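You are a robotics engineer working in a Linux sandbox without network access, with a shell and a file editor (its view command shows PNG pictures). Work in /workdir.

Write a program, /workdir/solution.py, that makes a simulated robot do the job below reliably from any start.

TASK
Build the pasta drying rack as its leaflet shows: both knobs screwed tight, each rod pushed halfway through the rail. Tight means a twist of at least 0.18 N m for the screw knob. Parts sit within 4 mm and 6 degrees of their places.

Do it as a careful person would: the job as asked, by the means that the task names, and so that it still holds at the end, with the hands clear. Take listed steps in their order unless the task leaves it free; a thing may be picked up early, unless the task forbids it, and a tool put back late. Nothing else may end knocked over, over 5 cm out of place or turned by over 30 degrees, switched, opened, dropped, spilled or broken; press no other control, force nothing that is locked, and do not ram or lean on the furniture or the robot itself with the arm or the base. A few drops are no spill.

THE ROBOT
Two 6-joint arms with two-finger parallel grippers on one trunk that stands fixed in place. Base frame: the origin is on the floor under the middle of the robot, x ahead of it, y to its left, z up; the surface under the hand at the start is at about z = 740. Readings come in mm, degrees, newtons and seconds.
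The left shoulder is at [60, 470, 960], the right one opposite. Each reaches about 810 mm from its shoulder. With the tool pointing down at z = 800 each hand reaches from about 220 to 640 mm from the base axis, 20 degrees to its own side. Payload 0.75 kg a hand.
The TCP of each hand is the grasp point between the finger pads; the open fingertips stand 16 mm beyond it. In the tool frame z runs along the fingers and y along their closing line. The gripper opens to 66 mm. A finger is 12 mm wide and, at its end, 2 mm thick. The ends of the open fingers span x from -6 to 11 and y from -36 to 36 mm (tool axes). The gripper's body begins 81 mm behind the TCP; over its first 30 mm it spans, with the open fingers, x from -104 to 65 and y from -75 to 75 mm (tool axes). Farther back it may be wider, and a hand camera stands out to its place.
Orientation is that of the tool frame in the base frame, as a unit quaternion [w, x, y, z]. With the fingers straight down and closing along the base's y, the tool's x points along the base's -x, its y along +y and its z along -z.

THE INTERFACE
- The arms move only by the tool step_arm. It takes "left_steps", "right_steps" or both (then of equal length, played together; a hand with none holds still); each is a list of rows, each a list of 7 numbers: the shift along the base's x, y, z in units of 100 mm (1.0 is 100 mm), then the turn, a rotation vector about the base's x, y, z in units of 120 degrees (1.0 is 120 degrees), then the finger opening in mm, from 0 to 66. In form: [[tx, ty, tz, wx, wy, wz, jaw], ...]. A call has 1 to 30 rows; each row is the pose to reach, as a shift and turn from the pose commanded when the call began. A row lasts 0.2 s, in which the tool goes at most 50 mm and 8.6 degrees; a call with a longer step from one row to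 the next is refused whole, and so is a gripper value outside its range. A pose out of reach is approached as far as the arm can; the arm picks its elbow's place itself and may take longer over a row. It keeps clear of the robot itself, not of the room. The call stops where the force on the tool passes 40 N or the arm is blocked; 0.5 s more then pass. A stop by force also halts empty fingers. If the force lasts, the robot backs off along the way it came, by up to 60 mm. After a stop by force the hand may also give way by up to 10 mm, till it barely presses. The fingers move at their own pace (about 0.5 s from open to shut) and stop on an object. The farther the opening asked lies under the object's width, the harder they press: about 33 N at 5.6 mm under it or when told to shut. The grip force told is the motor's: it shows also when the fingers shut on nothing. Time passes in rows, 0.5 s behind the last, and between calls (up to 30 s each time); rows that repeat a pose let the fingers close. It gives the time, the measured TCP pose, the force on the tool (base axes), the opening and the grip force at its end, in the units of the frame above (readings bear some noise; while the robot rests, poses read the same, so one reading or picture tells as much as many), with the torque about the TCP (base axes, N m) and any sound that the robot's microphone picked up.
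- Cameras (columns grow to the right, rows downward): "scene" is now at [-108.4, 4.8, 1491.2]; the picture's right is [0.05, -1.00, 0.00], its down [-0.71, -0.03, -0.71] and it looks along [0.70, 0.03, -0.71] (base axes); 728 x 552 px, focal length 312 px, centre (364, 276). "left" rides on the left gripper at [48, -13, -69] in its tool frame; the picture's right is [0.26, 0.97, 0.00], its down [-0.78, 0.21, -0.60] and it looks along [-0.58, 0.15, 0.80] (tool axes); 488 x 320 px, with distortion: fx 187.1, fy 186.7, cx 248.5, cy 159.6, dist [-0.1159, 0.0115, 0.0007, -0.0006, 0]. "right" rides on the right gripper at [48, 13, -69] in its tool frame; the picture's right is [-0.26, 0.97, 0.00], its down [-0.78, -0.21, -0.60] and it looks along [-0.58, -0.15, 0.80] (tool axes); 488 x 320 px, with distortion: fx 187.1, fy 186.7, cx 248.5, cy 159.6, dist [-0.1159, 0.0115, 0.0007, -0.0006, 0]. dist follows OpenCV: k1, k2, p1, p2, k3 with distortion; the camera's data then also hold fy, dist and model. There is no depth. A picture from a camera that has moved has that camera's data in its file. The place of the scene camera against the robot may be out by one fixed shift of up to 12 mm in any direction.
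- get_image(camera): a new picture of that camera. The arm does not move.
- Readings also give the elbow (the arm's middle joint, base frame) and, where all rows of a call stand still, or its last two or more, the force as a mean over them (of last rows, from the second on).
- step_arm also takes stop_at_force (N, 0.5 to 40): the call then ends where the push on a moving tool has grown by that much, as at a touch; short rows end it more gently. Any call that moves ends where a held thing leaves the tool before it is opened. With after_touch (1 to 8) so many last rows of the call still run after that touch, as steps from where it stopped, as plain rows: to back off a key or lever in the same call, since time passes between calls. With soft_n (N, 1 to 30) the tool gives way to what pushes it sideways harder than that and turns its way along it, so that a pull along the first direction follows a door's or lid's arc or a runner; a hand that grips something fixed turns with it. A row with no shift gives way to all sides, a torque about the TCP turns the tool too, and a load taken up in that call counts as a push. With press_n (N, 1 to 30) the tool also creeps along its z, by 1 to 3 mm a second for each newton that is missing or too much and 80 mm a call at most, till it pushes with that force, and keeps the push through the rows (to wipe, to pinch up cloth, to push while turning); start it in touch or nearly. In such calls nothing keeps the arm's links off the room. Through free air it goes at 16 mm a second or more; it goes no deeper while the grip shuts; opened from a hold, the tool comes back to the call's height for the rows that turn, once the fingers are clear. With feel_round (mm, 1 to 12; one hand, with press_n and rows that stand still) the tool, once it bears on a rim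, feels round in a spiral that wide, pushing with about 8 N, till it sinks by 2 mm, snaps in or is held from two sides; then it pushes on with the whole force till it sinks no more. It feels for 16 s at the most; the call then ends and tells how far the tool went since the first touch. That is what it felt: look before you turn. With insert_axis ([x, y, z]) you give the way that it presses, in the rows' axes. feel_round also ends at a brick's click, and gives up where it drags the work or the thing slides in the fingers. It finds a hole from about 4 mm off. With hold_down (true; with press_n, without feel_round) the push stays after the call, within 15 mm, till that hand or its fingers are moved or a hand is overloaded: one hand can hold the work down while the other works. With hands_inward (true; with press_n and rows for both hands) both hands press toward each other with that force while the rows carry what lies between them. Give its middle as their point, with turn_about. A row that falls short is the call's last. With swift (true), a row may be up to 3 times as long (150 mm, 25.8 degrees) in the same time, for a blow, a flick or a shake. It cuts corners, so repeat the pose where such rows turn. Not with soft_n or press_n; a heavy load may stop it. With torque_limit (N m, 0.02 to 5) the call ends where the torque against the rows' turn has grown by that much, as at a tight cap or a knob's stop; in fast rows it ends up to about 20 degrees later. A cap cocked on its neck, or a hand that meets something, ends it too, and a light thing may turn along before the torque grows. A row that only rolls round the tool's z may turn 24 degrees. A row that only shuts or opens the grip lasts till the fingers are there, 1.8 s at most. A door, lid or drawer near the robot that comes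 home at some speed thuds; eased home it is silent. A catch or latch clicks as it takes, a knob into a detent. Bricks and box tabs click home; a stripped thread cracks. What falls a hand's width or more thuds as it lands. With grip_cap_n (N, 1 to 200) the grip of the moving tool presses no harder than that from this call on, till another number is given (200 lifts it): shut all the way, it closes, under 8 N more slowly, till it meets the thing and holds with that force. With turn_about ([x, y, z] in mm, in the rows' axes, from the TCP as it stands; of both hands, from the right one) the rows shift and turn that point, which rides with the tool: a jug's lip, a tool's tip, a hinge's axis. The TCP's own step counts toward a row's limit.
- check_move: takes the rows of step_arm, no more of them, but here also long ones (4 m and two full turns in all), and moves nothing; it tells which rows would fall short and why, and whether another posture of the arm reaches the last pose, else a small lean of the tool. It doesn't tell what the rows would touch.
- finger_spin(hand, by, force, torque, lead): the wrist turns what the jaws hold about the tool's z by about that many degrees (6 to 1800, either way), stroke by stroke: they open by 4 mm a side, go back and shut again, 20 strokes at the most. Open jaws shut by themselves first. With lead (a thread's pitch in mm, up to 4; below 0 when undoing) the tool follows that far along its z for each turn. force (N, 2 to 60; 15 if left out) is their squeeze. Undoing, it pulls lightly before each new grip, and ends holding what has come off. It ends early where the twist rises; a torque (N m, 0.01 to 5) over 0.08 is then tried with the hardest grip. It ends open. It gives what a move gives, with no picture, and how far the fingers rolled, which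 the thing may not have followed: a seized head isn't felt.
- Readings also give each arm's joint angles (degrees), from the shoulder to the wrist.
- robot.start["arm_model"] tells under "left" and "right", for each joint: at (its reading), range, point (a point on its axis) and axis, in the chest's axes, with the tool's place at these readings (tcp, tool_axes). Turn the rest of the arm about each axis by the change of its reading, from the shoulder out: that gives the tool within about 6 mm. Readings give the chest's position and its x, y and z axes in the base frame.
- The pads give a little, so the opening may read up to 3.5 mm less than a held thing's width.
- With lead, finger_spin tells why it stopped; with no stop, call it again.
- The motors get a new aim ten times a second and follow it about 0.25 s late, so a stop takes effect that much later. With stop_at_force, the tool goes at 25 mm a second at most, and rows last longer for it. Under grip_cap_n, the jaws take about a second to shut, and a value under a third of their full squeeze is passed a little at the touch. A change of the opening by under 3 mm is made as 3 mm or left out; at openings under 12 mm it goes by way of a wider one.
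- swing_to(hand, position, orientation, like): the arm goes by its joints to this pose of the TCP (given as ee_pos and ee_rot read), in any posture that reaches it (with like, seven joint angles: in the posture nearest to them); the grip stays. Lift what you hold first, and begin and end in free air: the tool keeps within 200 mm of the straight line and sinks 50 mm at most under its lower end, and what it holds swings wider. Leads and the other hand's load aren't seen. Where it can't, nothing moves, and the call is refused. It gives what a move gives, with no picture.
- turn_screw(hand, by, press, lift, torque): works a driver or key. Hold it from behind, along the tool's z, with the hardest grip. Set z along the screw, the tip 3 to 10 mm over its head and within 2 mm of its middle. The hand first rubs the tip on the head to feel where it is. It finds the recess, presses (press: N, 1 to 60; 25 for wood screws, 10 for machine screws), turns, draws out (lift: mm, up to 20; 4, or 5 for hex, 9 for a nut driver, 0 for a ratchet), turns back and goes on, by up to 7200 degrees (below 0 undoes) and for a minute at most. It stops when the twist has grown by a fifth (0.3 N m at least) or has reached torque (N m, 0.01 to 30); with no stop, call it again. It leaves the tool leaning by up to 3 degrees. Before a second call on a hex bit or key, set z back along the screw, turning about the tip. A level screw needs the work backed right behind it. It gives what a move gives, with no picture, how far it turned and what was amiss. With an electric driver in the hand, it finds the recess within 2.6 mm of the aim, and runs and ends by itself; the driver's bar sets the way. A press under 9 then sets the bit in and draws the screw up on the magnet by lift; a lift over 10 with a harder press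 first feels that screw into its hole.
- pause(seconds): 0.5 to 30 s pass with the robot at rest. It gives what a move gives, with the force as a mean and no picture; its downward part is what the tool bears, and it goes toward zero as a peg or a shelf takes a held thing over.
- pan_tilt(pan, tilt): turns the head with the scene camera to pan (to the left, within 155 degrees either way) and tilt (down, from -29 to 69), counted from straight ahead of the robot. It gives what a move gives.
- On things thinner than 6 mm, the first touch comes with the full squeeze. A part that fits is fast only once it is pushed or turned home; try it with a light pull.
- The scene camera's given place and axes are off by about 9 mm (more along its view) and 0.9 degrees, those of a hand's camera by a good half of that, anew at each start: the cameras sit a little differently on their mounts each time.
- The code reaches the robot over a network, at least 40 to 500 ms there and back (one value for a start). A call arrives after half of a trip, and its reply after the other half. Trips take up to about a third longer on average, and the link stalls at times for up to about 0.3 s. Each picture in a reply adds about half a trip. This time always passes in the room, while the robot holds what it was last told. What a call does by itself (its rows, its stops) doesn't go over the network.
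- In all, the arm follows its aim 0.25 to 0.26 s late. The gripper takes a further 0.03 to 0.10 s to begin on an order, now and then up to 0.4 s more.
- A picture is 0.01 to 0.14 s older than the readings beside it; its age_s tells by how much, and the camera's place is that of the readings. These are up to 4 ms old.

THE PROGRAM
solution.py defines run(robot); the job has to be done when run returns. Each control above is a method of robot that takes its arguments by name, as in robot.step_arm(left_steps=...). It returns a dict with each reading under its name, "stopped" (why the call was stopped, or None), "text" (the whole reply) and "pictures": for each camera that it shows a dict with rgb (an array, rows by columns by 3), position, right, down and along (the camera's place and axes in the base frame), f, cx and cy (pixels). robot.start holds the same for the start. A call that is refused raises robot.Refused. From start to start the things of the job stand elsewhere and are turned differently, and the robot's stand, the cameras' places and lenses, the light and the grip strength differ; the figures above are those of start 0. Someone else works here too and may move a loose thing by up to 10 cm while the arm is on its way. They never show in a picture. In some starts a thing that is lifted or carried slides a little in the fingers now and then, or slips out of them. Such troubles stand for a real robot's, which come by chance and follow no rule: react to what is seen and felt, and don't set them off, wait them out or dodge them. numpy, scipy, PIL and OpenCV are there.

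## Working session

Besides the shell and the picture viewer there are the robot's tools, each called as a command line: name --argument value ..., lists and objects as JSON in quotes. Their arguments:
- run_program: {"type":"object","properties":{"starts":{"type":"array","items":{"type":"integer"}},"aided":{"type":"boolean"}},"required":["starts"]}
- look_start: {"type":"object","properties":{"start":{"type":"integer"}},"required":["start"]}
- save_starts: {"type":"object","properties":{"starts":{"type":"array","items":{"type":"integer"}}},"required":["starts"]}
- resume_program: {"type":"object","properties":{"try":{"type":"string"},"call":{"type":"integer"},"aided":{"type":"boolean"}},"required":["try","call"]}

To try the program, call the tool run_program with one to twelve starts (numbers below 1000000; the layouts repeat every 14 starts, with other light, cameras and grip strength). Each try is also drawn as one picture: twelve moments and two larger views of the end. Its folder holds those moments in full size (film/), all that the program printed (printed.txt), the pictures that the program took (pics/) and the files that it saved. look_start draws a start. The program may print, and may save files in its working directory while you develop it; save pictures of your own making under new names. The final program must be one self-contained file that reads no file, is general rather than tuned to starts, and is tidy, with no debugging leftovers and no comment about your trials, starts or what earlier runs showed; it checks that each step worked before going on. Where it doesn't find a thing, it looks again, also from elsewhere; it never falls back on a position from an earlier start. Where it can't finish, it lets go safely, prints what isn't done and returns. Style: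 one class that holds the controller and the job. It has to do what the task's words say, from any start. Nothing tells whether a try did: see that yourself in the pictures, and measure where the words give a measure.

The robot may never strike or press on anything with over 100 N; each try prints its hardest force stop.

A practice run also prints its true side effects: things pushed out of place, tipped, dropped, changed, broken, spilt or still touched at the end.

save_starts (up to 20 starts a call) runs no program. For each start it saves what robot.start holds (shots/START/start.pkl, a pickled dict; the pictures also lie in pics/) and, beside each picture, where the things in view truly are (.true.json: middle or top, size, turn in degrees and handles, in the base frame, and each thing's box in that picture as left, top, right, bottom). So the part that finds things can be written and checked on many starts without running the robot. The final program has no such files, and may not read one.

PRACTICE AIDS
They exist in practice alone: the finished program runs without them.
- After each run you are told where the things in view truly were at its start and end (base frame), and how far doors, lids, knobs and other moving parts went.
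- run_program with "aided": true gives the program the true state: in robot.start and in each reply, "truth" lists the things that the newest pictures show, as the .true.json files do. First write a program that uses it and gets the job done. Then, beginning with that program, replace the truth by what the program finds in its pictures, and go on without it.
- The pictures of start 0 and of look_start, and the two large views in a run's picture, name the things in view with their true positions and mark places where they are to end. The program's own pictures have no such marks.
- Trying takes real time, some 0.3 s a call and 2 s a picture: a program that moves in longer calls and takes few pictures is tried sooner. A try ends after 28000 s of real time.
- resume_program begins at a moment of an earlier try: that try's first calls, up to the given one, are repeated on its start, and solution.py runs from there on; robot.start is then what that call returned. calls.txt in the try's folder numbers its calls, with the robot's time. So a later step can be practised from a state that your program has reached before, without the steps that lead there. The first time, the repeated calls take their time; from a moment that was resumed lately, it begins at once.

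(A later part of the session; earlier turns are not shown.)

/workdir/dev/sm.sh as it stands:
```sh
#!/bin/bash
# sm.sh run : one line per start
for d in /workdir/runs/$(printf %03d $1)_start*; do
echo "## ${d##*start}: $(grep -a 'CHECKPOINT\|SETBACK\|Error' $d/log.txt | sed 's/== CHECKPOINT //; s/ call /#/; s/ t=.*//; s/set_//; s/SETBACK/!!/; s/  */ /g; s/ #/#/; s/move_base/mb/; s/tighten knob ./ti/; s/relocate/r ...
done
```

```bash
cd /workdir; dev/sm.sh 24 | cut -c1-700; grep -a "FORCED\|TEXT" runs/024_*/log.txt | grep -av "torque grew" | sed 's/runs.024_start//; s/.log.txt//; s/  */ /g' | cut -c1-250
```

```text
## 112: scan#6 mb#41 mb#54 mb#67 post#67 !! the post 2 can't be brought to its place in this grip  recover#85 !! the post 2 is not where it was  recover#98 scan#101 post#152 post#184 rail#215 knob#247 ti#280 knob#334 ti#365 rod#422 rod#468 !! the rod 3 has slipped out  recover#484 scan#491 rod#515 rod#566 rod#622 rod#697 reseat rod 5#748 rod#764 rod#806 verify#847 end#864  t=1287.6
## 113: scan#5 mb#103 mb#121 mb#134 mb#147 post#147 !! the post 2 has shifted in the fingers  recover#171 scan#186 post#206 post#242 reloc post 1#242 post#260 rail#292 knob#333 ti#364 knob#418 ti#459 !! the knob 1 is not where it was  recover#525 scan#528 rod#546 !! the rod 1 has slipped out  recover#559 scan#565 rod#591 rod#640 reseat rail 1#709 rod#727 rod#793 rod#834 rod#883 rod#925 verify#971 reseat rod 1#986 reseat rod 5#1005 verify#1025 reseat rod 5#1041 verify#1068 end#1087  t=1814.4
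## 114: scan#5 mb#39 reloc knob 1#39 mb#59 mb#72 mb#86 post#86 !! the post 1 has shifted in the fingers  recover#107 !! the post 1 is not where it was  recover#119 scan#125 post#148 post#184 rail#216 knob#263 ti#303 knob#355 ti#387 rod#442 rod#484 rod#537 !! the rod 2 has slipped out  recover#550 scan#557 rod#582 rod#645 rod#730 rod#771 rod#822 verify#864 end#883  t=1368.5
## 115: scan#5 mb#37 reloc knob 1#37 mb#56 mb#69 mb#82 mb#97 post#97 post#130 rail#161 !! the rail 1 has slipped out  recover#175 scan#182 rail#205 knob#283 ti#316 knob#372 ti#413 rod#472 rod#516 !! the rod 1 has slipped out  recover#529 scan#536 rod#563 reseat rod 1#606 rod#621 rod#695 rod#740 rod#783 rod#828 verify#870 end#887  t=1367.7
## 116: scan#5 mb#38 mb#52 mb#66 mb#79 post#79 post#110 reloc post 1#110 post#128 rail#161 !! the rail 1 has slipped out  recover#174 scan#181 rail#204 knob#272 ti#306 knob#362 ti#395 rod#451 !! the rod 1 has slipped out  recover#465 scan#471 rod#496 rod#541 rod#583 rod#625 rod#690 rod#747 rod#792 verify#836 reseat rod 2#852 verify#867 reseat rod 4#882 verify#897 end#915  t=1525.5
## 117: scan#5 mb#37 mb#51 mb#66 mb#79 mb#92 post#92 post#134 rail#165 knob#197 !! the knob 1 has slipped out  recover#212 scan#219 knob#262 !! the knob 1 is not where it was  recover#266 scan#272 knob#296 !! the knob 1 is not where it was  recover#300 scan#306 knob#382 !! the knob 2 did not stay in its place  recover#415 scan#420 knob#454 ti#487 knob#542 reloc knob 2#542 !! no knob is within reach  recover#542 scan#546 knob#564 reloc knob 2#564 !! no knob is within reach  recover#564 scan#566 knob#585 reloc knob 2#585 !! no knob is within reach  recover#585 scan#587 knob#637 reloc knob 2#637 !! no knob is within reach  recover#637 scan#639 scan#726 knob#775 reloc knob 2#775 !! no knob is wi
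## 118: scan#5 mb#39 mb#52 mb#65 post#65 post#108 reloc post 2#108 post#126 rail#160 knob#191 !! the knob 1 has slipped out  recover#206 scan#213 knob#305 ti#347 knob#402 ti#451 rod#513 rod#563 rod#610 !! the rod 3 has slipped out  recover#623 scan#631 rod#658 rod#706 rod#747 rod#817 rod#895 verify#937 end#956  t=1634.3
## 119: scan#6 mb#42 mb#55 post#55 post#99 reloc post 2#99 post#121 rail#173 knob#208 !! the knob 2 has slipped out  recover#224 scan#231 knob#254 ti#292 knob#347 ti#383 rod#443 rod#491 !! the rod 2 has slipped out  recover#504 scan#512 rod#535 rod#596 rod#648 rod#699 rod#743 rod#788 verify#837 end#856  t=1432.1
## 120: scan#5 mb#41 reloc knob 1#41 !! the knob 1 has slipped out  recover#54 scan#60 mb#83 reloc knob 1#83 mb#102 reloc knob 2#102 mb#121 mb#135 mb#148 mb#162 mb#176 post#176 post#210 rail#242 knob#275 ti#312 knob#367 ti#402 rod#459 rod#504 rod#569 !! the rod 3 has slipped out  recover#582 scan#589 rod#615 rod#659 rod#703 rod#746 rod#788 verify#840 end#858  t=1371.3
## 121: scan#5 mb#40 mb#53 mb#66 post#66 reloc post 1#66 !! the post 1 has slipped out  recover#79 scan#86 post#109 post#142 reloc post 2#142 post#160 rail#193 knob#226 ti#260 knob#314 ti#350 rod#404 rod#447 !! the rod 2 has slipped out  recover#461 scan#469 rod#493 rod#541 rod#582 rod#623 rod#672 rod#713 verify#755 end#772  t=1283.3
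## 122: scan#5 mb#40 reloc knob 2#40 mb#59 mb#74 mb#87 mb#101 post#101 post#137 rail#169 !! the rail 1 has slipped out  recover#182 scan#189 rail#212 knob#243 ti#277 knob#336 ti#368 rod#428 !! the rod 1 has slipped out  recover#442 scan#450 rod#477 rod#532 rod#578 reseat rod 2#626 rod#647 rod#692 rod#737 rod#783 verify#828 reseat rod 5#843 verify#858 end#876  t=1391.6
## 123: scan#5 mb#41 mb#55 mb#70 post#70 !! the post 1 has shifted in the fingers  recover#113 !! the post 1 is not where it was  recover#128 scan#132 post#155 post#197 reloc post 1#197 post#215 rail#247 !! the rail 1 is not where it was  recover#249 scan#253 rail#279 knob#310 ti#345 knob#409 ti#451 rod#507 !! the rod 1 has slipped out  recover#520 scan#526 rod#549 rod#594 rod#648 rod#702 rod#745 rod#810 rod#853 verify#898 end#916  t=1297.8
112:FORCED {'rod': 2, 'post': 1} True
112: #2 step_arm TEXT ['right hand out of reach, approached as far as the arm can: row 3 (row 3: the arm is stretched; short by 12.0 mm and 0.0 degrees)']
112:FORCED DROP post 2 [ 468.5 -146.2 787.4 0.3 0.2 -29.6]
112: #94 step_arm TEXT ['stops so far: 1, the hardest at 48 N', 'stopped in row 1 (right hand): the force on the tool passed its limit at 48 N (the readings are from after the stop); the commanded pose is now the measured one']
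112:FORCED DROP rod 3 [495.8 373.1 809.1 0.1 0. 10.7]
113:FORCED {'rod': 1, 'post': 1} True
113:FORCED DROP post 2 [ 532.9 -116.1 785.4 0.3 0.3 91.7]
113: #178 step_arm TEXT ['stops so far: 1, the hardest at 44 N', 'stopped in row 5 (right hand): the force on the tool passed its limit at 44 N (the readings are from after the stop); the commanded pose is now the measured one']
113: #180 step_arm TEXT ['stops so far: 2, the hardest at 44 N', 'stopped in row 7 (right hand): the force on the tool passed its limit at 42 N (the readings are from after the stop); the commanded pose is now the measured one']
113:FORCED DROP rod 1 [401.4 386.2 805.9 0.1 0.1 145.6]
114:FORCED {'rod': 3, 'post': 1} True
114:FORCED DROP post 1 [ 577.2 -178.6 785. -0.9 0.5 -177.6]
114:FORCED DROP rod 2 [ 422. 341.1 807.4 0.5 -0.5 -161.1]
115:FORCED {'rod': 2, 'rail': 1} False
115:FORCED DROP rail 1 [ 671.9 -362.2 797.4 0.1 0.2 -28.8]
115:FORCED DROP rod 1 [612.9 301.6 804.9 -0.4 1.5 36.6]
116:FORCED {'rod': 1, 'rail': 1} False
116:FORCED DROP rail 1 [ 640.4 -296.2 799.2 -0. 0.2 16.9]
116:FORCED DROP rod 1 [ 487.8 312.3 806.2 -1.1 0.1 -176.7]
117:FORCED {'rod': 3, 'knob': 1} True
117:FORCED DROP knob 1 [ 477. -201.8 794.2 -11.8 29.5 -133.7]
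117: #411 step_arm TEXT ['heard: thud']
118:FORCED {'rod': 3, 'knob': 1} True
118:FORCED DROP knob 1 [578.1 185.4 791.4 18.6 -22.7 -99.4]
118:FORCED DROP rod 3 [518.9 408.8 807.9 -0.2 -0.5 -15.1]
119:FORCED {'rod': 2, 'knob': 1} True
119: #2 step_arm TEXT ['right hand out of reach, approached as far as the arm can: row 2 (row 2: the arm is stretched; short by 34.0 mm and 0.0 degrees)']
119:FORCED DROP knob 2 [495.1 260.4 792.5 19.5 19.6 87.8]
119:FORCED DROP rod 2 [483.5 405.3 808. 0.1 -0.4 2.2]
120:FORCED {'rod': 3, 'knob': 1} False
120:FORCED DROP knob 1 [391. -3.8 786.5 -0.2 -0.4 38.1]
120:FORCED DROP rod 3 [458.8 329.6 806. 0.2 -0.3 -36.7]
121:FORCED {'rod': 2, 'post': 1} True
121:FORCED DROP post 1 [643.2 -34.5 788.6 1.2 -0.4 170.5]
121:FORCED DROP rod 2 [505.6 342.6 807.2 0. -0.7 177.8]
122:FORCED {'rod': 1, 'rail': 1} False
122:FORCED DROP rail 1 [ 592.2 -254. 800.3 -0.4 0. -3.8]
122:FORCED DROP rod 1 [451. 344.5 808.1 0.2 0.8 12.6]
123:FORCED {'rod': 1, 'post': 1} False
123:FORCED DROP post 1 [ 545.1 -137.4 789.3 -0.3 -0.2 2.3]
123: #118 step_arm TEXT ['stopped in row 3 (right hand): the held thing left the tool; the commanded pose is now the measured one']
123: #214 step_arm TEXT ['the right forearm leant on something, up to 12 N']
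123:FORCED DROP rod 1 [ 546.6 306. 808.4 0.4 0.5 -156.2]
```

```bash
cd /workdir; ls; ls src dev | head -150; wc -l src/*.py
```

```text
dev
pics
runs
shots
solution.py
src
start0
dev:
all0.png
all1.png
ba.py
build.py
cal.pkl
cal2.pkl
cand0.pkl
cand1.pkl
carve.pkl
crop.py
e1.py
e10.py
e11.py
e2.py
e3.py
e4.py
e5.py
e6.py
e7.py
e8.py
e9.py
ed.py
fingers.pkl
fr.py
g0.png
g11.png
g7.png
harness.py
kin.py
lg.sh
lib0.py
lib1.py
m.png
m2.png
m3.png
m33.png
m34.png
m35.png
m40.png
meas.pkl
mont.py
o1
o1.txt
o2
o2.txt
off.py
old
p.py
p1.py
p2.py
proto.py
q.py
rep.py
rep_11_8.pkl
rep_8_11.pkl
rep_8_7.pkl
rep_9_0.pkl
rep_9_13.pkl
rep_9_3.pkl
rep_9_5.pkl
resume.py
sil.pkl
sm.sh
src_020
src_022
src_023
state0.pkl
state11.pkl
state7.pkl
t1.py
t10.py
t11.py
t12.py
t13.py
t14.py
t15.py
t16.py
t17.py
t18.py
t19.py
t2.py
t20.py
t21.py
t22.py
t23.py
t24.py
t25.py
t26.py
t27.py
t28.py
t29.py
t3.py
t30.py
t31.py
t32.py
t33.py
t34.py
t35.py
t36.py
t37.py
t38.py
t39.py
t4.py
t40.py
t41.py
t42.py
t43.py
t44.py
t45.py
t46.py
t47.py
t48.py
t49.py
t49b.py
t5.py
t50.py
t51.py
t52.py
t53.py
t54.py
t55.py
t56.py
t57.py
t58.py
t59.py
t6.py
t60.py
t61.py
t7.py
t8.py
t9.py
tab.py
tab2.py
v.py
vr.py

src:
a_geom.py
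b_see.py
c_move.py
d_job.py
e_base.py
f_hand.py
g_build.py
z_run.py
  401 src/a_geom.py
  397 src/b_see.py
  238 src/c_move.py
  225 src/d_job.py
   63 src/e_base.py
  220 src/f_hand.py
  256 src/g_build.py
   86 src/z_run.py
 1886 total
```

```bash
cd /workdir; cp -r src dev/src_024; cat src/a_geom.py
```

```text
"""Builds the pasta drying rack: posts, rail, knobs, then rods.

Lengths are in mm and angles in degrees. A pose is a 4x4 matrix, a twist a shift and a
rotation vector. One Kalman filter holds the arms' and cameras' errors and the pose of every
part; it is fed by fitting the parts' outlines to the edges in the pictures.
"""
from types import SimpleNamespace

import cv2
import numpy as np
from scipy.sparse.csgraph import dijkstra
from scipy.spatial.transform import Rotation

DEG = np.pi / 180
X, Y, Z = AXES = np.eye(3)
TABLE = 740.0
HANDS = ("left", "right")
SIDE = {"left": 1, "right": -1}
OTHER = {"left": "right", "right": "left"}
OPEN, PAD, BACK = 66.0, 9 * Z, 55.0


class Setback(Exception):
    """A step did not work out and has to be tried afresh."""


def cheapest(plans):
    return min(filter(None, plans), key=lambda plan: plan.cost, default=None)


# ---------------------------------------------------------------- poses

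def unit(v):
    return v / np.maximum(np.linalg.norm(v, axis=-1, keepdims=True), 1e-9)


def pose(shift=(0, 0, 0), turn=(0, 0, 0)):
    """Pose(s) from a shift and a rotation vector."""
    shift, turn = np.broadcast_arrays(np.asarray(shift, float), np.asarray(turn, float))
    T = np.zeros(shift.shape[:-1] + (4, 4))
    R = Rotation.from_rotvec(turn.reshape(-1, 3) * DEG).as_matrix()
    T[..., :3, :3] = R.reshape(shift.shape + (3,))
    T[..., :3, 3] = shift
    T[..., 3, 3] = 1
    return T


def about(axis, angle):
    """Turn(s) about one axis."""
    return pose(turn=np.multiply.outer(angle, axis))


def turns(axis, n):
    return about(axis, np.arange(n) * 360 / n)


def twist(T):
    return np.r_[T[:3, 3], Rotation.from_matrix(T[:3, :3]).as_rotvec() / DEG]


def nudge(d):
    return pose(d[..., :3], d[..., 3:])


def inv(T):
    return np.linalg.inv(T)


def carry(T, points):
    """Points (n, 3) moved by pose(s) T."""
    return points @ np.swapaxes(T[..., :3, :3], -1, -2) + T[..., None, :3, 3]


def adjoint(T):
    """Maps a twist in the frame T to the same twist in the outer frame."""
    R = T[:3, :3]
    return np.block([[R, np.cross(T[:3, 3], R.T).T * DEG], [np.zeros((3, 3)), R]])


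def gap(A, B):
    """Distance and angle between two poses."""
    d = twist(inv(A) @ B)
    return np.linalg.norm(d[:3]), np.linalg.norm(d[3:])


# ---------------------------------------------------------------- the arm

SHOULDER = {h: np.array([60.0, 470.0 * SIDE[h], 960.0]) for h in HANDS}
UPPER_ARM, FOREARM, WRIST = np.array([59.55, 0, 300]), 300.0, 199.7
JOINT_RANGE = np.array([[-170, 170], [-95, 67], [18, 165], [-170, 170], [10, 113], [-170, 170]])
HOME = np.array([10.0, -20, 90, 0, 90, 0])
JOINT_AXIS = (2, 1, 1, 0, 1, 0)
PLATFORM = (pose((-110, 0, TABLE)), np.array([290, 700, 95]))
MAST = (pose((-150, 0, 1100)), np.array([80, 150, 500]))
PEDESTAL = 75.0

# Standard deviations: joint offsets and their give under gravity, what these leave unexplained,
# the noise of a camera's pose, and the error of an outline.
JOINT_ERRORS = [1.2, 1.2, 1.2, 3, 3, 3, 0.01, 0.6, 0.5, 0.4, 0.4, 0.01]
SAG = np.array([0, 1.6, 0.6, 0.2, 0.2, 0])
FRICTION = np.array([0.17, 0.3, 0.15, 0.15, 0.2, 0.3])
LOAD_FRICTION = np.array([0, 0.9, 0.35, 0.1, 0.1, 0])
STIFFNESS = np.array([2.0, 3.0, 3.0, 0.5, 1.0, 0.5])
WOBBLE = [0.4, 0.4, 0.4, 0.1, 0.1, 0.1]
SHOT = [0.15, 0.15, 0.15, 0.06, 0.06, 0.06]
MODEL_ERROR = [0.15, 0.15, 0.15, 0.06, 0.06, 0.06]


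def joint_signs(hand):
    s = -SIDE[hand]
    return np.array([s, 1, 1, s, 1, s])


def links(hand, q):
    """Frames behind each of the six joints, and the tool's, for joint angles q (..., 6)."""
    angles = (q - [0, 0, 90, 0, 0, 0]) * joint_signs(hand)
    offsets = (SHOULDER[hand], 0 * X, UPPER_ARM, 0 * X, FOREARM * X, 0 * X)
    frames, T = [], np.eye(4)
    for j, offset in enumerate(offsets):
        T = T @ pose(offset, np.multiply.outer(angles[..., j], AXES[JOINT_AXIS[j]]))
        frames.append(T)
    return np.stack(frames + [T @ pose(WRIST * X, 90 * Y)], -3)


def tool_pose(hand, q):
    return links(hand, q)[..., 6, :, :]


def joint_twists(hand, F):
    """The twist that a degree of each joint makes, for the frames F."""
    return np.transpose([adjoint(F[j])[:, 3 + JOINT_AXIS[j]] for j in range(6)]) * joint_signs(hand)


def joint_angles(hand, T):
    """Joint angles for tool pose(s) T, elbow up and wrist bent down; NaN out of reach."""
    w = T[..., :3, 3] - WRIST * T[..., :3, 2] - SHOULDER[hand]
    d, a = np.linalg.norm(w, axis=-1), np.linalg.norm(UPPER_ARM)
    crank = np.arctan2(UPPER_ARM[0], UPPER_ARM[2])
    with np.errstate(invalid="ignore"):
        lift = np.arcsin(w[..., 2] / d) + np.arccos((a * a + d * d - FOREARM**2) / (2 * a * d))
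        bend = np.arccos((a * a + FOREARM**2 - d * d) / (2 * a * FOREARM))
    arm = np.stack([np.arctan2(w[..., 1], w[..., 0]), np.pi / 2 - lift - crank,
                    np.pi - bend + crank], -1) / DEG
    known = np.nan_to_num(arm)
    M = inv(about(Z, known[..., 0]) @ about(Y, known[..., 1] + known[..., 2] - 90))
    M = M @ T @ about(Y, -90)
    wrist = np.stack([np.arctan2(M[..., 1, 0], -M[..., 2, 0]),
                      np.arccos(np.clip(M[..., 0, 0], -1, 1)),
                      np.arctan2(M[..., 0, 1], M[..., 0, 2])], -1) / DEG
    return np.concatenate([arm, wrist], -1) * joint_signs(hand)


def loads(hand, q):
    """Gravity's torque on each joint, in parts of its largest."""
    F = links(hand, q)
    masses = [(1, UPPER_ARM * 0.7, 0.8), (2, 150 * X, 0.7), (6, -110 * Z, 1.0)]
    torque = np.zeros(np.shape(q))
    for link, centre, kg in masses:
        at = carry(F[..., link, :, :], centre[None])[..., 0, :]
        for j in range(min(link, 5) + 1):
            lever = np.cross(at - F[..., j, :3, 3], -Z)
            torque[..., j] += kg * (lever * F[..., j, :3, JOINT_AXIS[j]]).sum(-1)
    return torque * joint_signs(hand) / [1, 1100, 500, 90, 90, 90]


def chain(a, b, ra, rb, n):
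    """A row of balls (x, y, z, radius)."""
    return np.linspace([*a, ra], [*b, rb], n)


def hand_balls(hand, opening):
    """Balls that cover the gripper, in the tool frame."""
    finger = np.vstack([chain((2.5 + 2.5 * s, 2, 13), (2.5 + 17 * s, 16, -53), 4.5, 12.5, 11) for s in (-1, 1)]
                       + [chain((-8, 19, -65), (8, 19, -65), 14.5, 14.5, 2)])
    finger[:, 1] += opening / 2
    body = [(-80, 0, -103, 28), (-48, 0, -112, 26), (-5, 50, -100, 30), (-5, -50, -100, 30),
            (0, 0, -110, 36), (0, 0, -150, 38), (0, 0, -195, 40), (48, -13 * SIDE[hand], -92, 20)]
    return np.vstack([finger, finger * [1, -1, 1, 1], body])


# ---------------------------------------------------------------- the parts

WOOD, SLATE, BROWN, STEEL, HOLE, BARE = range(6)
SOCKET_X, SOCKET_FLOOR, COLLAR_TOP = 130.0, 18.0, 40.0
POST_HEIGHT, STUD_TOP = 150.0, 185.0
RAIL_HEIGHT, HOLE_PITCH = 24.0, 32.0
KNOB_SEAT, THREAD, STROKE, TIGHT = POST_HEIGHT + RAIL_HEIGHT, 6.0, 300.0, 0.27
ROD_HALF, LIGHT_GRIP = 110.0, 5.0
BENCH, BENCH_SKEW, TRAIL = 360 + 25j, -10.0, 140.0
PATIENCE = 3000.0


def outline(centre, tangent, face1, face2, radius, material, flat=False):
    """Rows that describe points on a rounded edge between two faces, or on a flat marking."""
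    columns = np.broadcast_arrays(centre, tangent, face1, face2, np.array([radius, material, flat]))
    return np.hstack(columns).astype(float)


def box_outline(centre, half, radius, material):
    rows = []
    for a in range(3):
        length = half[a] - radius - 1.5
        along = np.linspace(-length, length, int(np.clip(length / 1.5, 7, 40)))[:, None] * AXES[a]
        for s, t in ((1, 1), (1, -1), (-1, 1), (-1, -1)):
            n1, n2 = s * AXES[a - 1], t * AXES[a - 2]
            corner = centre + (n1 + n2) * (np.array(half) - radius)
            rows.append(outline(corner + along, AXES[a], n1, n2, radius, material))
    return np.vstack(rows)


def circle(axis, n):
    """Radial and tangent directions round an axis."""
    radial = turns(axis, n)[:, :3, :3] @ np.roll(axis, 1)
    return radial, np.cross(axis, radial)


def cylinder_outline(axis, low, high, radius, rounding, material, n):
    along = np.linspace(low + rounding + 1, high - rounding - 1, int(np.clip((high - low) / 3, 3, 40)))
    rows = [outline(along[:, None] * axis, axis, 0 * X, 0 * X, radius, material)]
    radial, tangent = circle(axis, n)
    for end, s in ((low, -1), (high, 1)):
        rim = (end - s * rounding) * axis + (radius - rounding) * radial
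        rows.append(outline(rim, tangent, s * axis, radial, rounding, material))
    return np.vstack(rows)


def hole_outline(centre, normal, radius, n):
    radial, tangent = circle(normal, n)
    return outline(centre + radius * radial, tangent, normal, -radial, 0, HOLE, True)


def collar_outline(x):
    along = np.linspace(-13, 13, 9)[:, None]
    return np.vstack([outline([x, 0, 39.8] + 17.6 * n + along * np.cross(Z, n), np.cross(Z, n),
                              Z, n, 0, STEEL, True) for n in (X, Y, -X, -Y)])


def lattice(xs, ys, zs):
    return np.stack(np.meshgrid(xs, ys, zs), -1).reshape(-1, 3).astype(float)


def hold(width, opening, frames, point, tilts, pad=PAD):
    """Tool poses that pinch at a point of each frame, closing along its y, tilted from its -z."""
    tools = pose(point) @ about(Y, 180.0 - np.array(tilts)) @ pose(-pad)
    return SimpleNamespace(width=width, opening=opening, grips=(frames[:, None] @ tools).reshape(-1, 4, 4))


# For each kind of part: how many there are, boxes that hold it, balls that cover it, points inside
# it, the ways it can lie on the table (the first is the usual one), the ways it is put down, the
# ways to hold it, and its outline.
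SHAPES = {
    "base": SimpleNamespace(
        count=1, material=SLATE, inset=1,
        boxes=[((0, 0, 10), (155, 55, 8))] + [((s * SOCKET_X, 0, 29), (17.8, 17.8, 11)) for s in (-1, 1)],
        balls=np.zeros((0, 4)),
        inside=lattice(np.linspace(-149, 149, 9), (-49, -32, 32, 49), [9]),
        lies=[pose()],
        holds=[hold(35, 56, turns(Z, 4), 33 * Z, range(0, 71, 10))],
        outline=np.vstack([box_outline(10 * Z, (155, 55, 8), 2.5, SLATE),
                           collar_outline(SOCKET_X), collar_outline(-SOCKET_X)])),
    "rod": SimpleNamespace(
        count=7, material=WOOD, inset=2.5,
        boxes=[((0, 0, 0), (ROD_HALF, 6, 6))],
        balls=chain(-104 * X, 104 * X, 7, 7, 17),
        inside=lattice(np.linspace(-107, 107, 15), (-1.5, 1.5), [1]),
        lies=[pose(18 * Z), pose(6 * Z), pose(22 * Z)],
        stands=[pose(6 * Z)], axis=0 * X,
        holds=[hold(12, 22, turns(Z, 2)[k:k + 1], (-45, 0, -2), range(5, 36, 5)) for k in (0, 1)]
        + [hold(12, 22, np.concatenate(about(X, [-20, 0, 20])[:, None] @ turns(Z, 2)), (-x, 0, -2), range(-30, 56, 12))
           for x in (0, 45)],
        outline=cylinder_outline(X, -ROD_HALF, ROD_HALF, 6, 1.5, WOOD, 16)),
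    "rail": SimpleNamespace(
        count=1, material=WOOD, inset=1,
        boxes=[((0, 0, 0), (148, 13, 12))],
        balls=chain(-137 * X, 137 * X, 16, 16, 15),
        inside=lattice(np.linspace(-143, 143, 9), (-7, 7), (-5, 7)),
        lies=[pose(12 * Z), pose(13 * Z, 90 * X)],
        stands=[pose(12 * Z)], axis=0 * X,
        holds=[hold(25, 46, np.concatenate(turns(X, 4)[:, None] @ turns(Z, 2)), (-15, 0, 2), range(-30, 51, 10))],
        outline=np.vstack([box_outline(0 * Z, (148, 13, 12), 0.3, WOOD)]
                          + [hole_outline(s * SOCKET_X * X + 12 * n, n, 3.5, 8) for s in (-1, 1) for n in (Z, -Z)]
                          + [hole_outline(k * HOLE_PITCH * X + 12 * n, n, 6.2, 12) for k in range(-3, 4) for n in (Y, -Y)])),
    "post": SimpleNamespace(
        count=2, material=WOOD, inset=1,
        boxes=[((0, 0, 75), (13, 13, 75)), ((0, 0, 167.5), (3, 3, 17.5))],
        balls=chain(14 * Z, 172 * Z, 17, 16, 9),
        inside=lattice((-7, 7), (-7, 7), np.linspace(6, 144, 8)),
        lies=[pose(), pose((-75, 0, 13), 90 * Y)],
        stands=[pose(), pose((-75, 0, 13), 90 * Y)], axis=0 * X,
        holds=[hold(26, 50, turns(Z, 4), 126 * Z, range(-30, 61, 10)),
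               hold(26, 50, turns(Z, 4), 100 * Z, range(70, 121, 10)),
               hold(6, 36, turns(Z, 36), 170 * Z, range(30, 76, 5))],
        outline=box_outline(75 * Z, (13, 13, 75), 1.2, WOOD)),
    "knob": SimpleNamespace(
        count=2, material=BROWN, inset=4.5,
        boxes=[((0, 0, 22), (16, 16, 6)), ((0, 0, 8), (10, 10, 8))],
        balls=np.array([[0, 0, 16, 18.0]]),
        inside=np.vstack([12 * circle(Z, 12)[0] + 22 * Z, 5 * circle(Z, 6)[0] + 10 * Z, [25 * Z]]),
        lies=[pose(), pose(28 * Z, 180 * X), pose((-15, 0, 9.5), 70 * Y)],
        stands=[pose(), pose((-15, 0, 9.5), 70 * Y)], axis=Z,
        holds=[hold(32, 52, turns(Z, 24), 22 * Z, tilts, 4 * Z) for tilts in ((0, 15, 30, 45, 53, 60), range(75, 151, 15))],
        outline=np.vstack([cylinder_outline(Z, 16, 28, 15.4, 2.5, BROWN, 36),
                           cylinder_outline(Z, 0, 17, 10, 1.3, BROWN, 24)])),
}


# ---------------------------------------------------------------- pictures

def camera_pose(picture):
    R = np.transpose([picture["right"], picture["down"], picture["along"]])
    return pose(picture["position"], Rotation.from_matrix(R).as_rotvec() / DEG)


def lens_of(picture, carrier, noise):
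    """A camera's data, with its pose on the frame that carries it and how much its edges scatter."""
    return SimpleNamespace(focal=np.array([picture["f"], picture.get("fy", picture["f"])]),
                           centre=np.array([picture["cx"], picture["cy"]]) - 0.5,
                           dist=picture.get("dist", np.zeros(5)), size=np.array(picture["rgb"].shape[1::-1]),
                           mount=inv(carrier) @ camera_pose(picture), noise=noise)


def project(lens, points):
    """Pixels of points in the camera's frame."""
    xy = points[..., :2] / np.maximum(points[..., 2:], 1.0)
    r2 = np.minimum((xy**2).sum(-1, keepdims=True), 9)
    k1, k2, p1, p2, k3 = lens.dist
    p = np.array([p2, p1])
    xy = xy * (1 + r2 * (k1 + r2 * (k2 + r2 * k3)) + 2 * (xy @ p)[..., None]) + r2 * p
    return xy * lens.focal + lens.centre


def in_picture(lens, points, border=4):
    uv = project(lens, points)
    inside = ((uv > border) & (uv < lens.size - 1 - border)).all(-1)
    return inside & (points[..., 2] > 15) & (points[..., 2] > 0.4 * np.linalg.norm(points, axis=-1))


def looks_like(material, colour):
    """Whether white-balanced colours can belong to a material."""
    r, g, b = np.moveaxis(colour, -1, 0)
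    light = (r + g + b) / 3
    yellow, red = (g - b) / (3 * light + 0.1), (r - g) / (3 * light + 0.1)
    if material == WOOD:
        return (yellow > 0.11 - 0.075 * light) & (red > 0.035) & (r > 0.15)
    if material == BROWN:
        return (red > 0.03) & (red < yellow + 0.1) & (yellow < 0.12 - 0.09 * light) & (light < 0.75)
    if material == BARE:
        return (np.abs(red) < 0.025) & (np.abs(yellow) < 0.035) & (light > 0.6)
    return (np.abs(red + 0.01) < 0.06) & (np.abs(yellow) < 0.08) & (light < 0.5)


def sample(image, uv):
    return cv2.remap(image, uv.astype(np.float32), None, cv2.INTER_CUBIC, borderMode=cv2.BORDER_REPLICATE)


def edge_candidates(image, uv, normal, material, reach):
    """Up to four edges of the right kind along each outward normal, in pixels from uv."""
    s = np.arange(-reach - 3, reach + 3.01, 0.5)
    line = uv[:, None] + s[:, None] * normal[:, None]
    profile = sum(sample(image, line + k * normal[:, None, ::-1] * [-1, 1]) for k in (-1, 0, 1)) / 3
    step, inner, outer = profile[:, 6:-2] - profile[:, 2:-6], profile[:, :-8], profile[:, 8:]
    rise, strength = step.mean(-1), np.linalg.norm(step, axis=-1)
    wood_in, wood_out = looks_like(WOOD, inner), looks_like(WOOD, outer) & (outer[..., 0] > 0.5 * inner[..., 0])
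    warm_in, warm_out = ((c[..., 0] - c[..., 2]) / (c.sum(-1) + 0.1) for c in (inner, outer))
    fits = np.choose(material[:, None], [
        (wood_in | (warm_in > 0.06) & (warm_out < 0.035)) & ~wood_out,
        looks_like(SLATE, inner) & ~wood_out & (rise > 0.12),
        ((warm_in > 0.03) | (inner.mean(-1) < 0.15)) & (rise > 0.05 + 0.15 * inner.mean(-1)),
        ~wood_in & looks_like(SLATE, outer) & (rise < -0.08),
        wood_in & (rise < -0.25 * inner.mean(-1))])
    a, b, c = strength[:, :-2], strength[:, 1:-1], strength[:, 2:]
    peak = (b > a) & (b >= c) & (b > 0.1) & fits[:, 1:-1]
    found = np.where(peak, s[5:-5] + 0.25 * (a - c) / np.minimum(a - 2 * b + c, -1e-6), 1e3)
    nearest = np.argsort(np.abs(found), axis=1)[:, :4]
    return np.take_along_axis(found, nearest, 1), np.take_along_axis(np.sign(rise[:, 1:-1]), nearest, 1)


def rays(lens):
    """Directions, in the camera's frame, of every second pixel."""
    uv = lattice(*(np.arange(0, n, 2) + 0.5 for n in lens.size), [0])[:, :2]
    xy = (uv - lens.centre) / lens.focal
    for _ in range(25):
        xy += (uv - project(lens, np.c_[xy, np.ones(len(xy))] * 10)) / lens.focal
    return unit(np.c_[xy, np.ones(len(xy))])


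def hidden(points, eye, boxes, balls):
    """Which lines of sight from points (..., 3) to the eye meet a box or a ball."""
    ray = eye - points
    length = np.linalg.norm(ray, axis=-1, keepdims=True)
    ray = ray / length
    along = ray @ balls[:, :3].T - (ray * points).sum(-1, keepdims=True)
    away = (balls[:, :3]**2).sum(-1) - 2 * points @ balls[:, :3].T + (points**2).sum(-1, keepdims=True)
    along_ray = np.clip(along, 0, length - 12)
    blocked = (away - along_ray * (2 * along - along_ray) < balls[:, 3]**2).any(-1)
    for T, half in boxes:
        start, d = (points - T[:3, 3]) @ T[:3, :3], ray @ T[:3, :3] + 1e-9
        enter = ((-np.sign(d) * half - start) / d).max(-1)
        leave = ((np.sign(d) * half - start) / d).min(-1)
        blocked |= (leave > np.maximum(enter, 0.5)) & (enter < length[..., 0])
    return blocked
```

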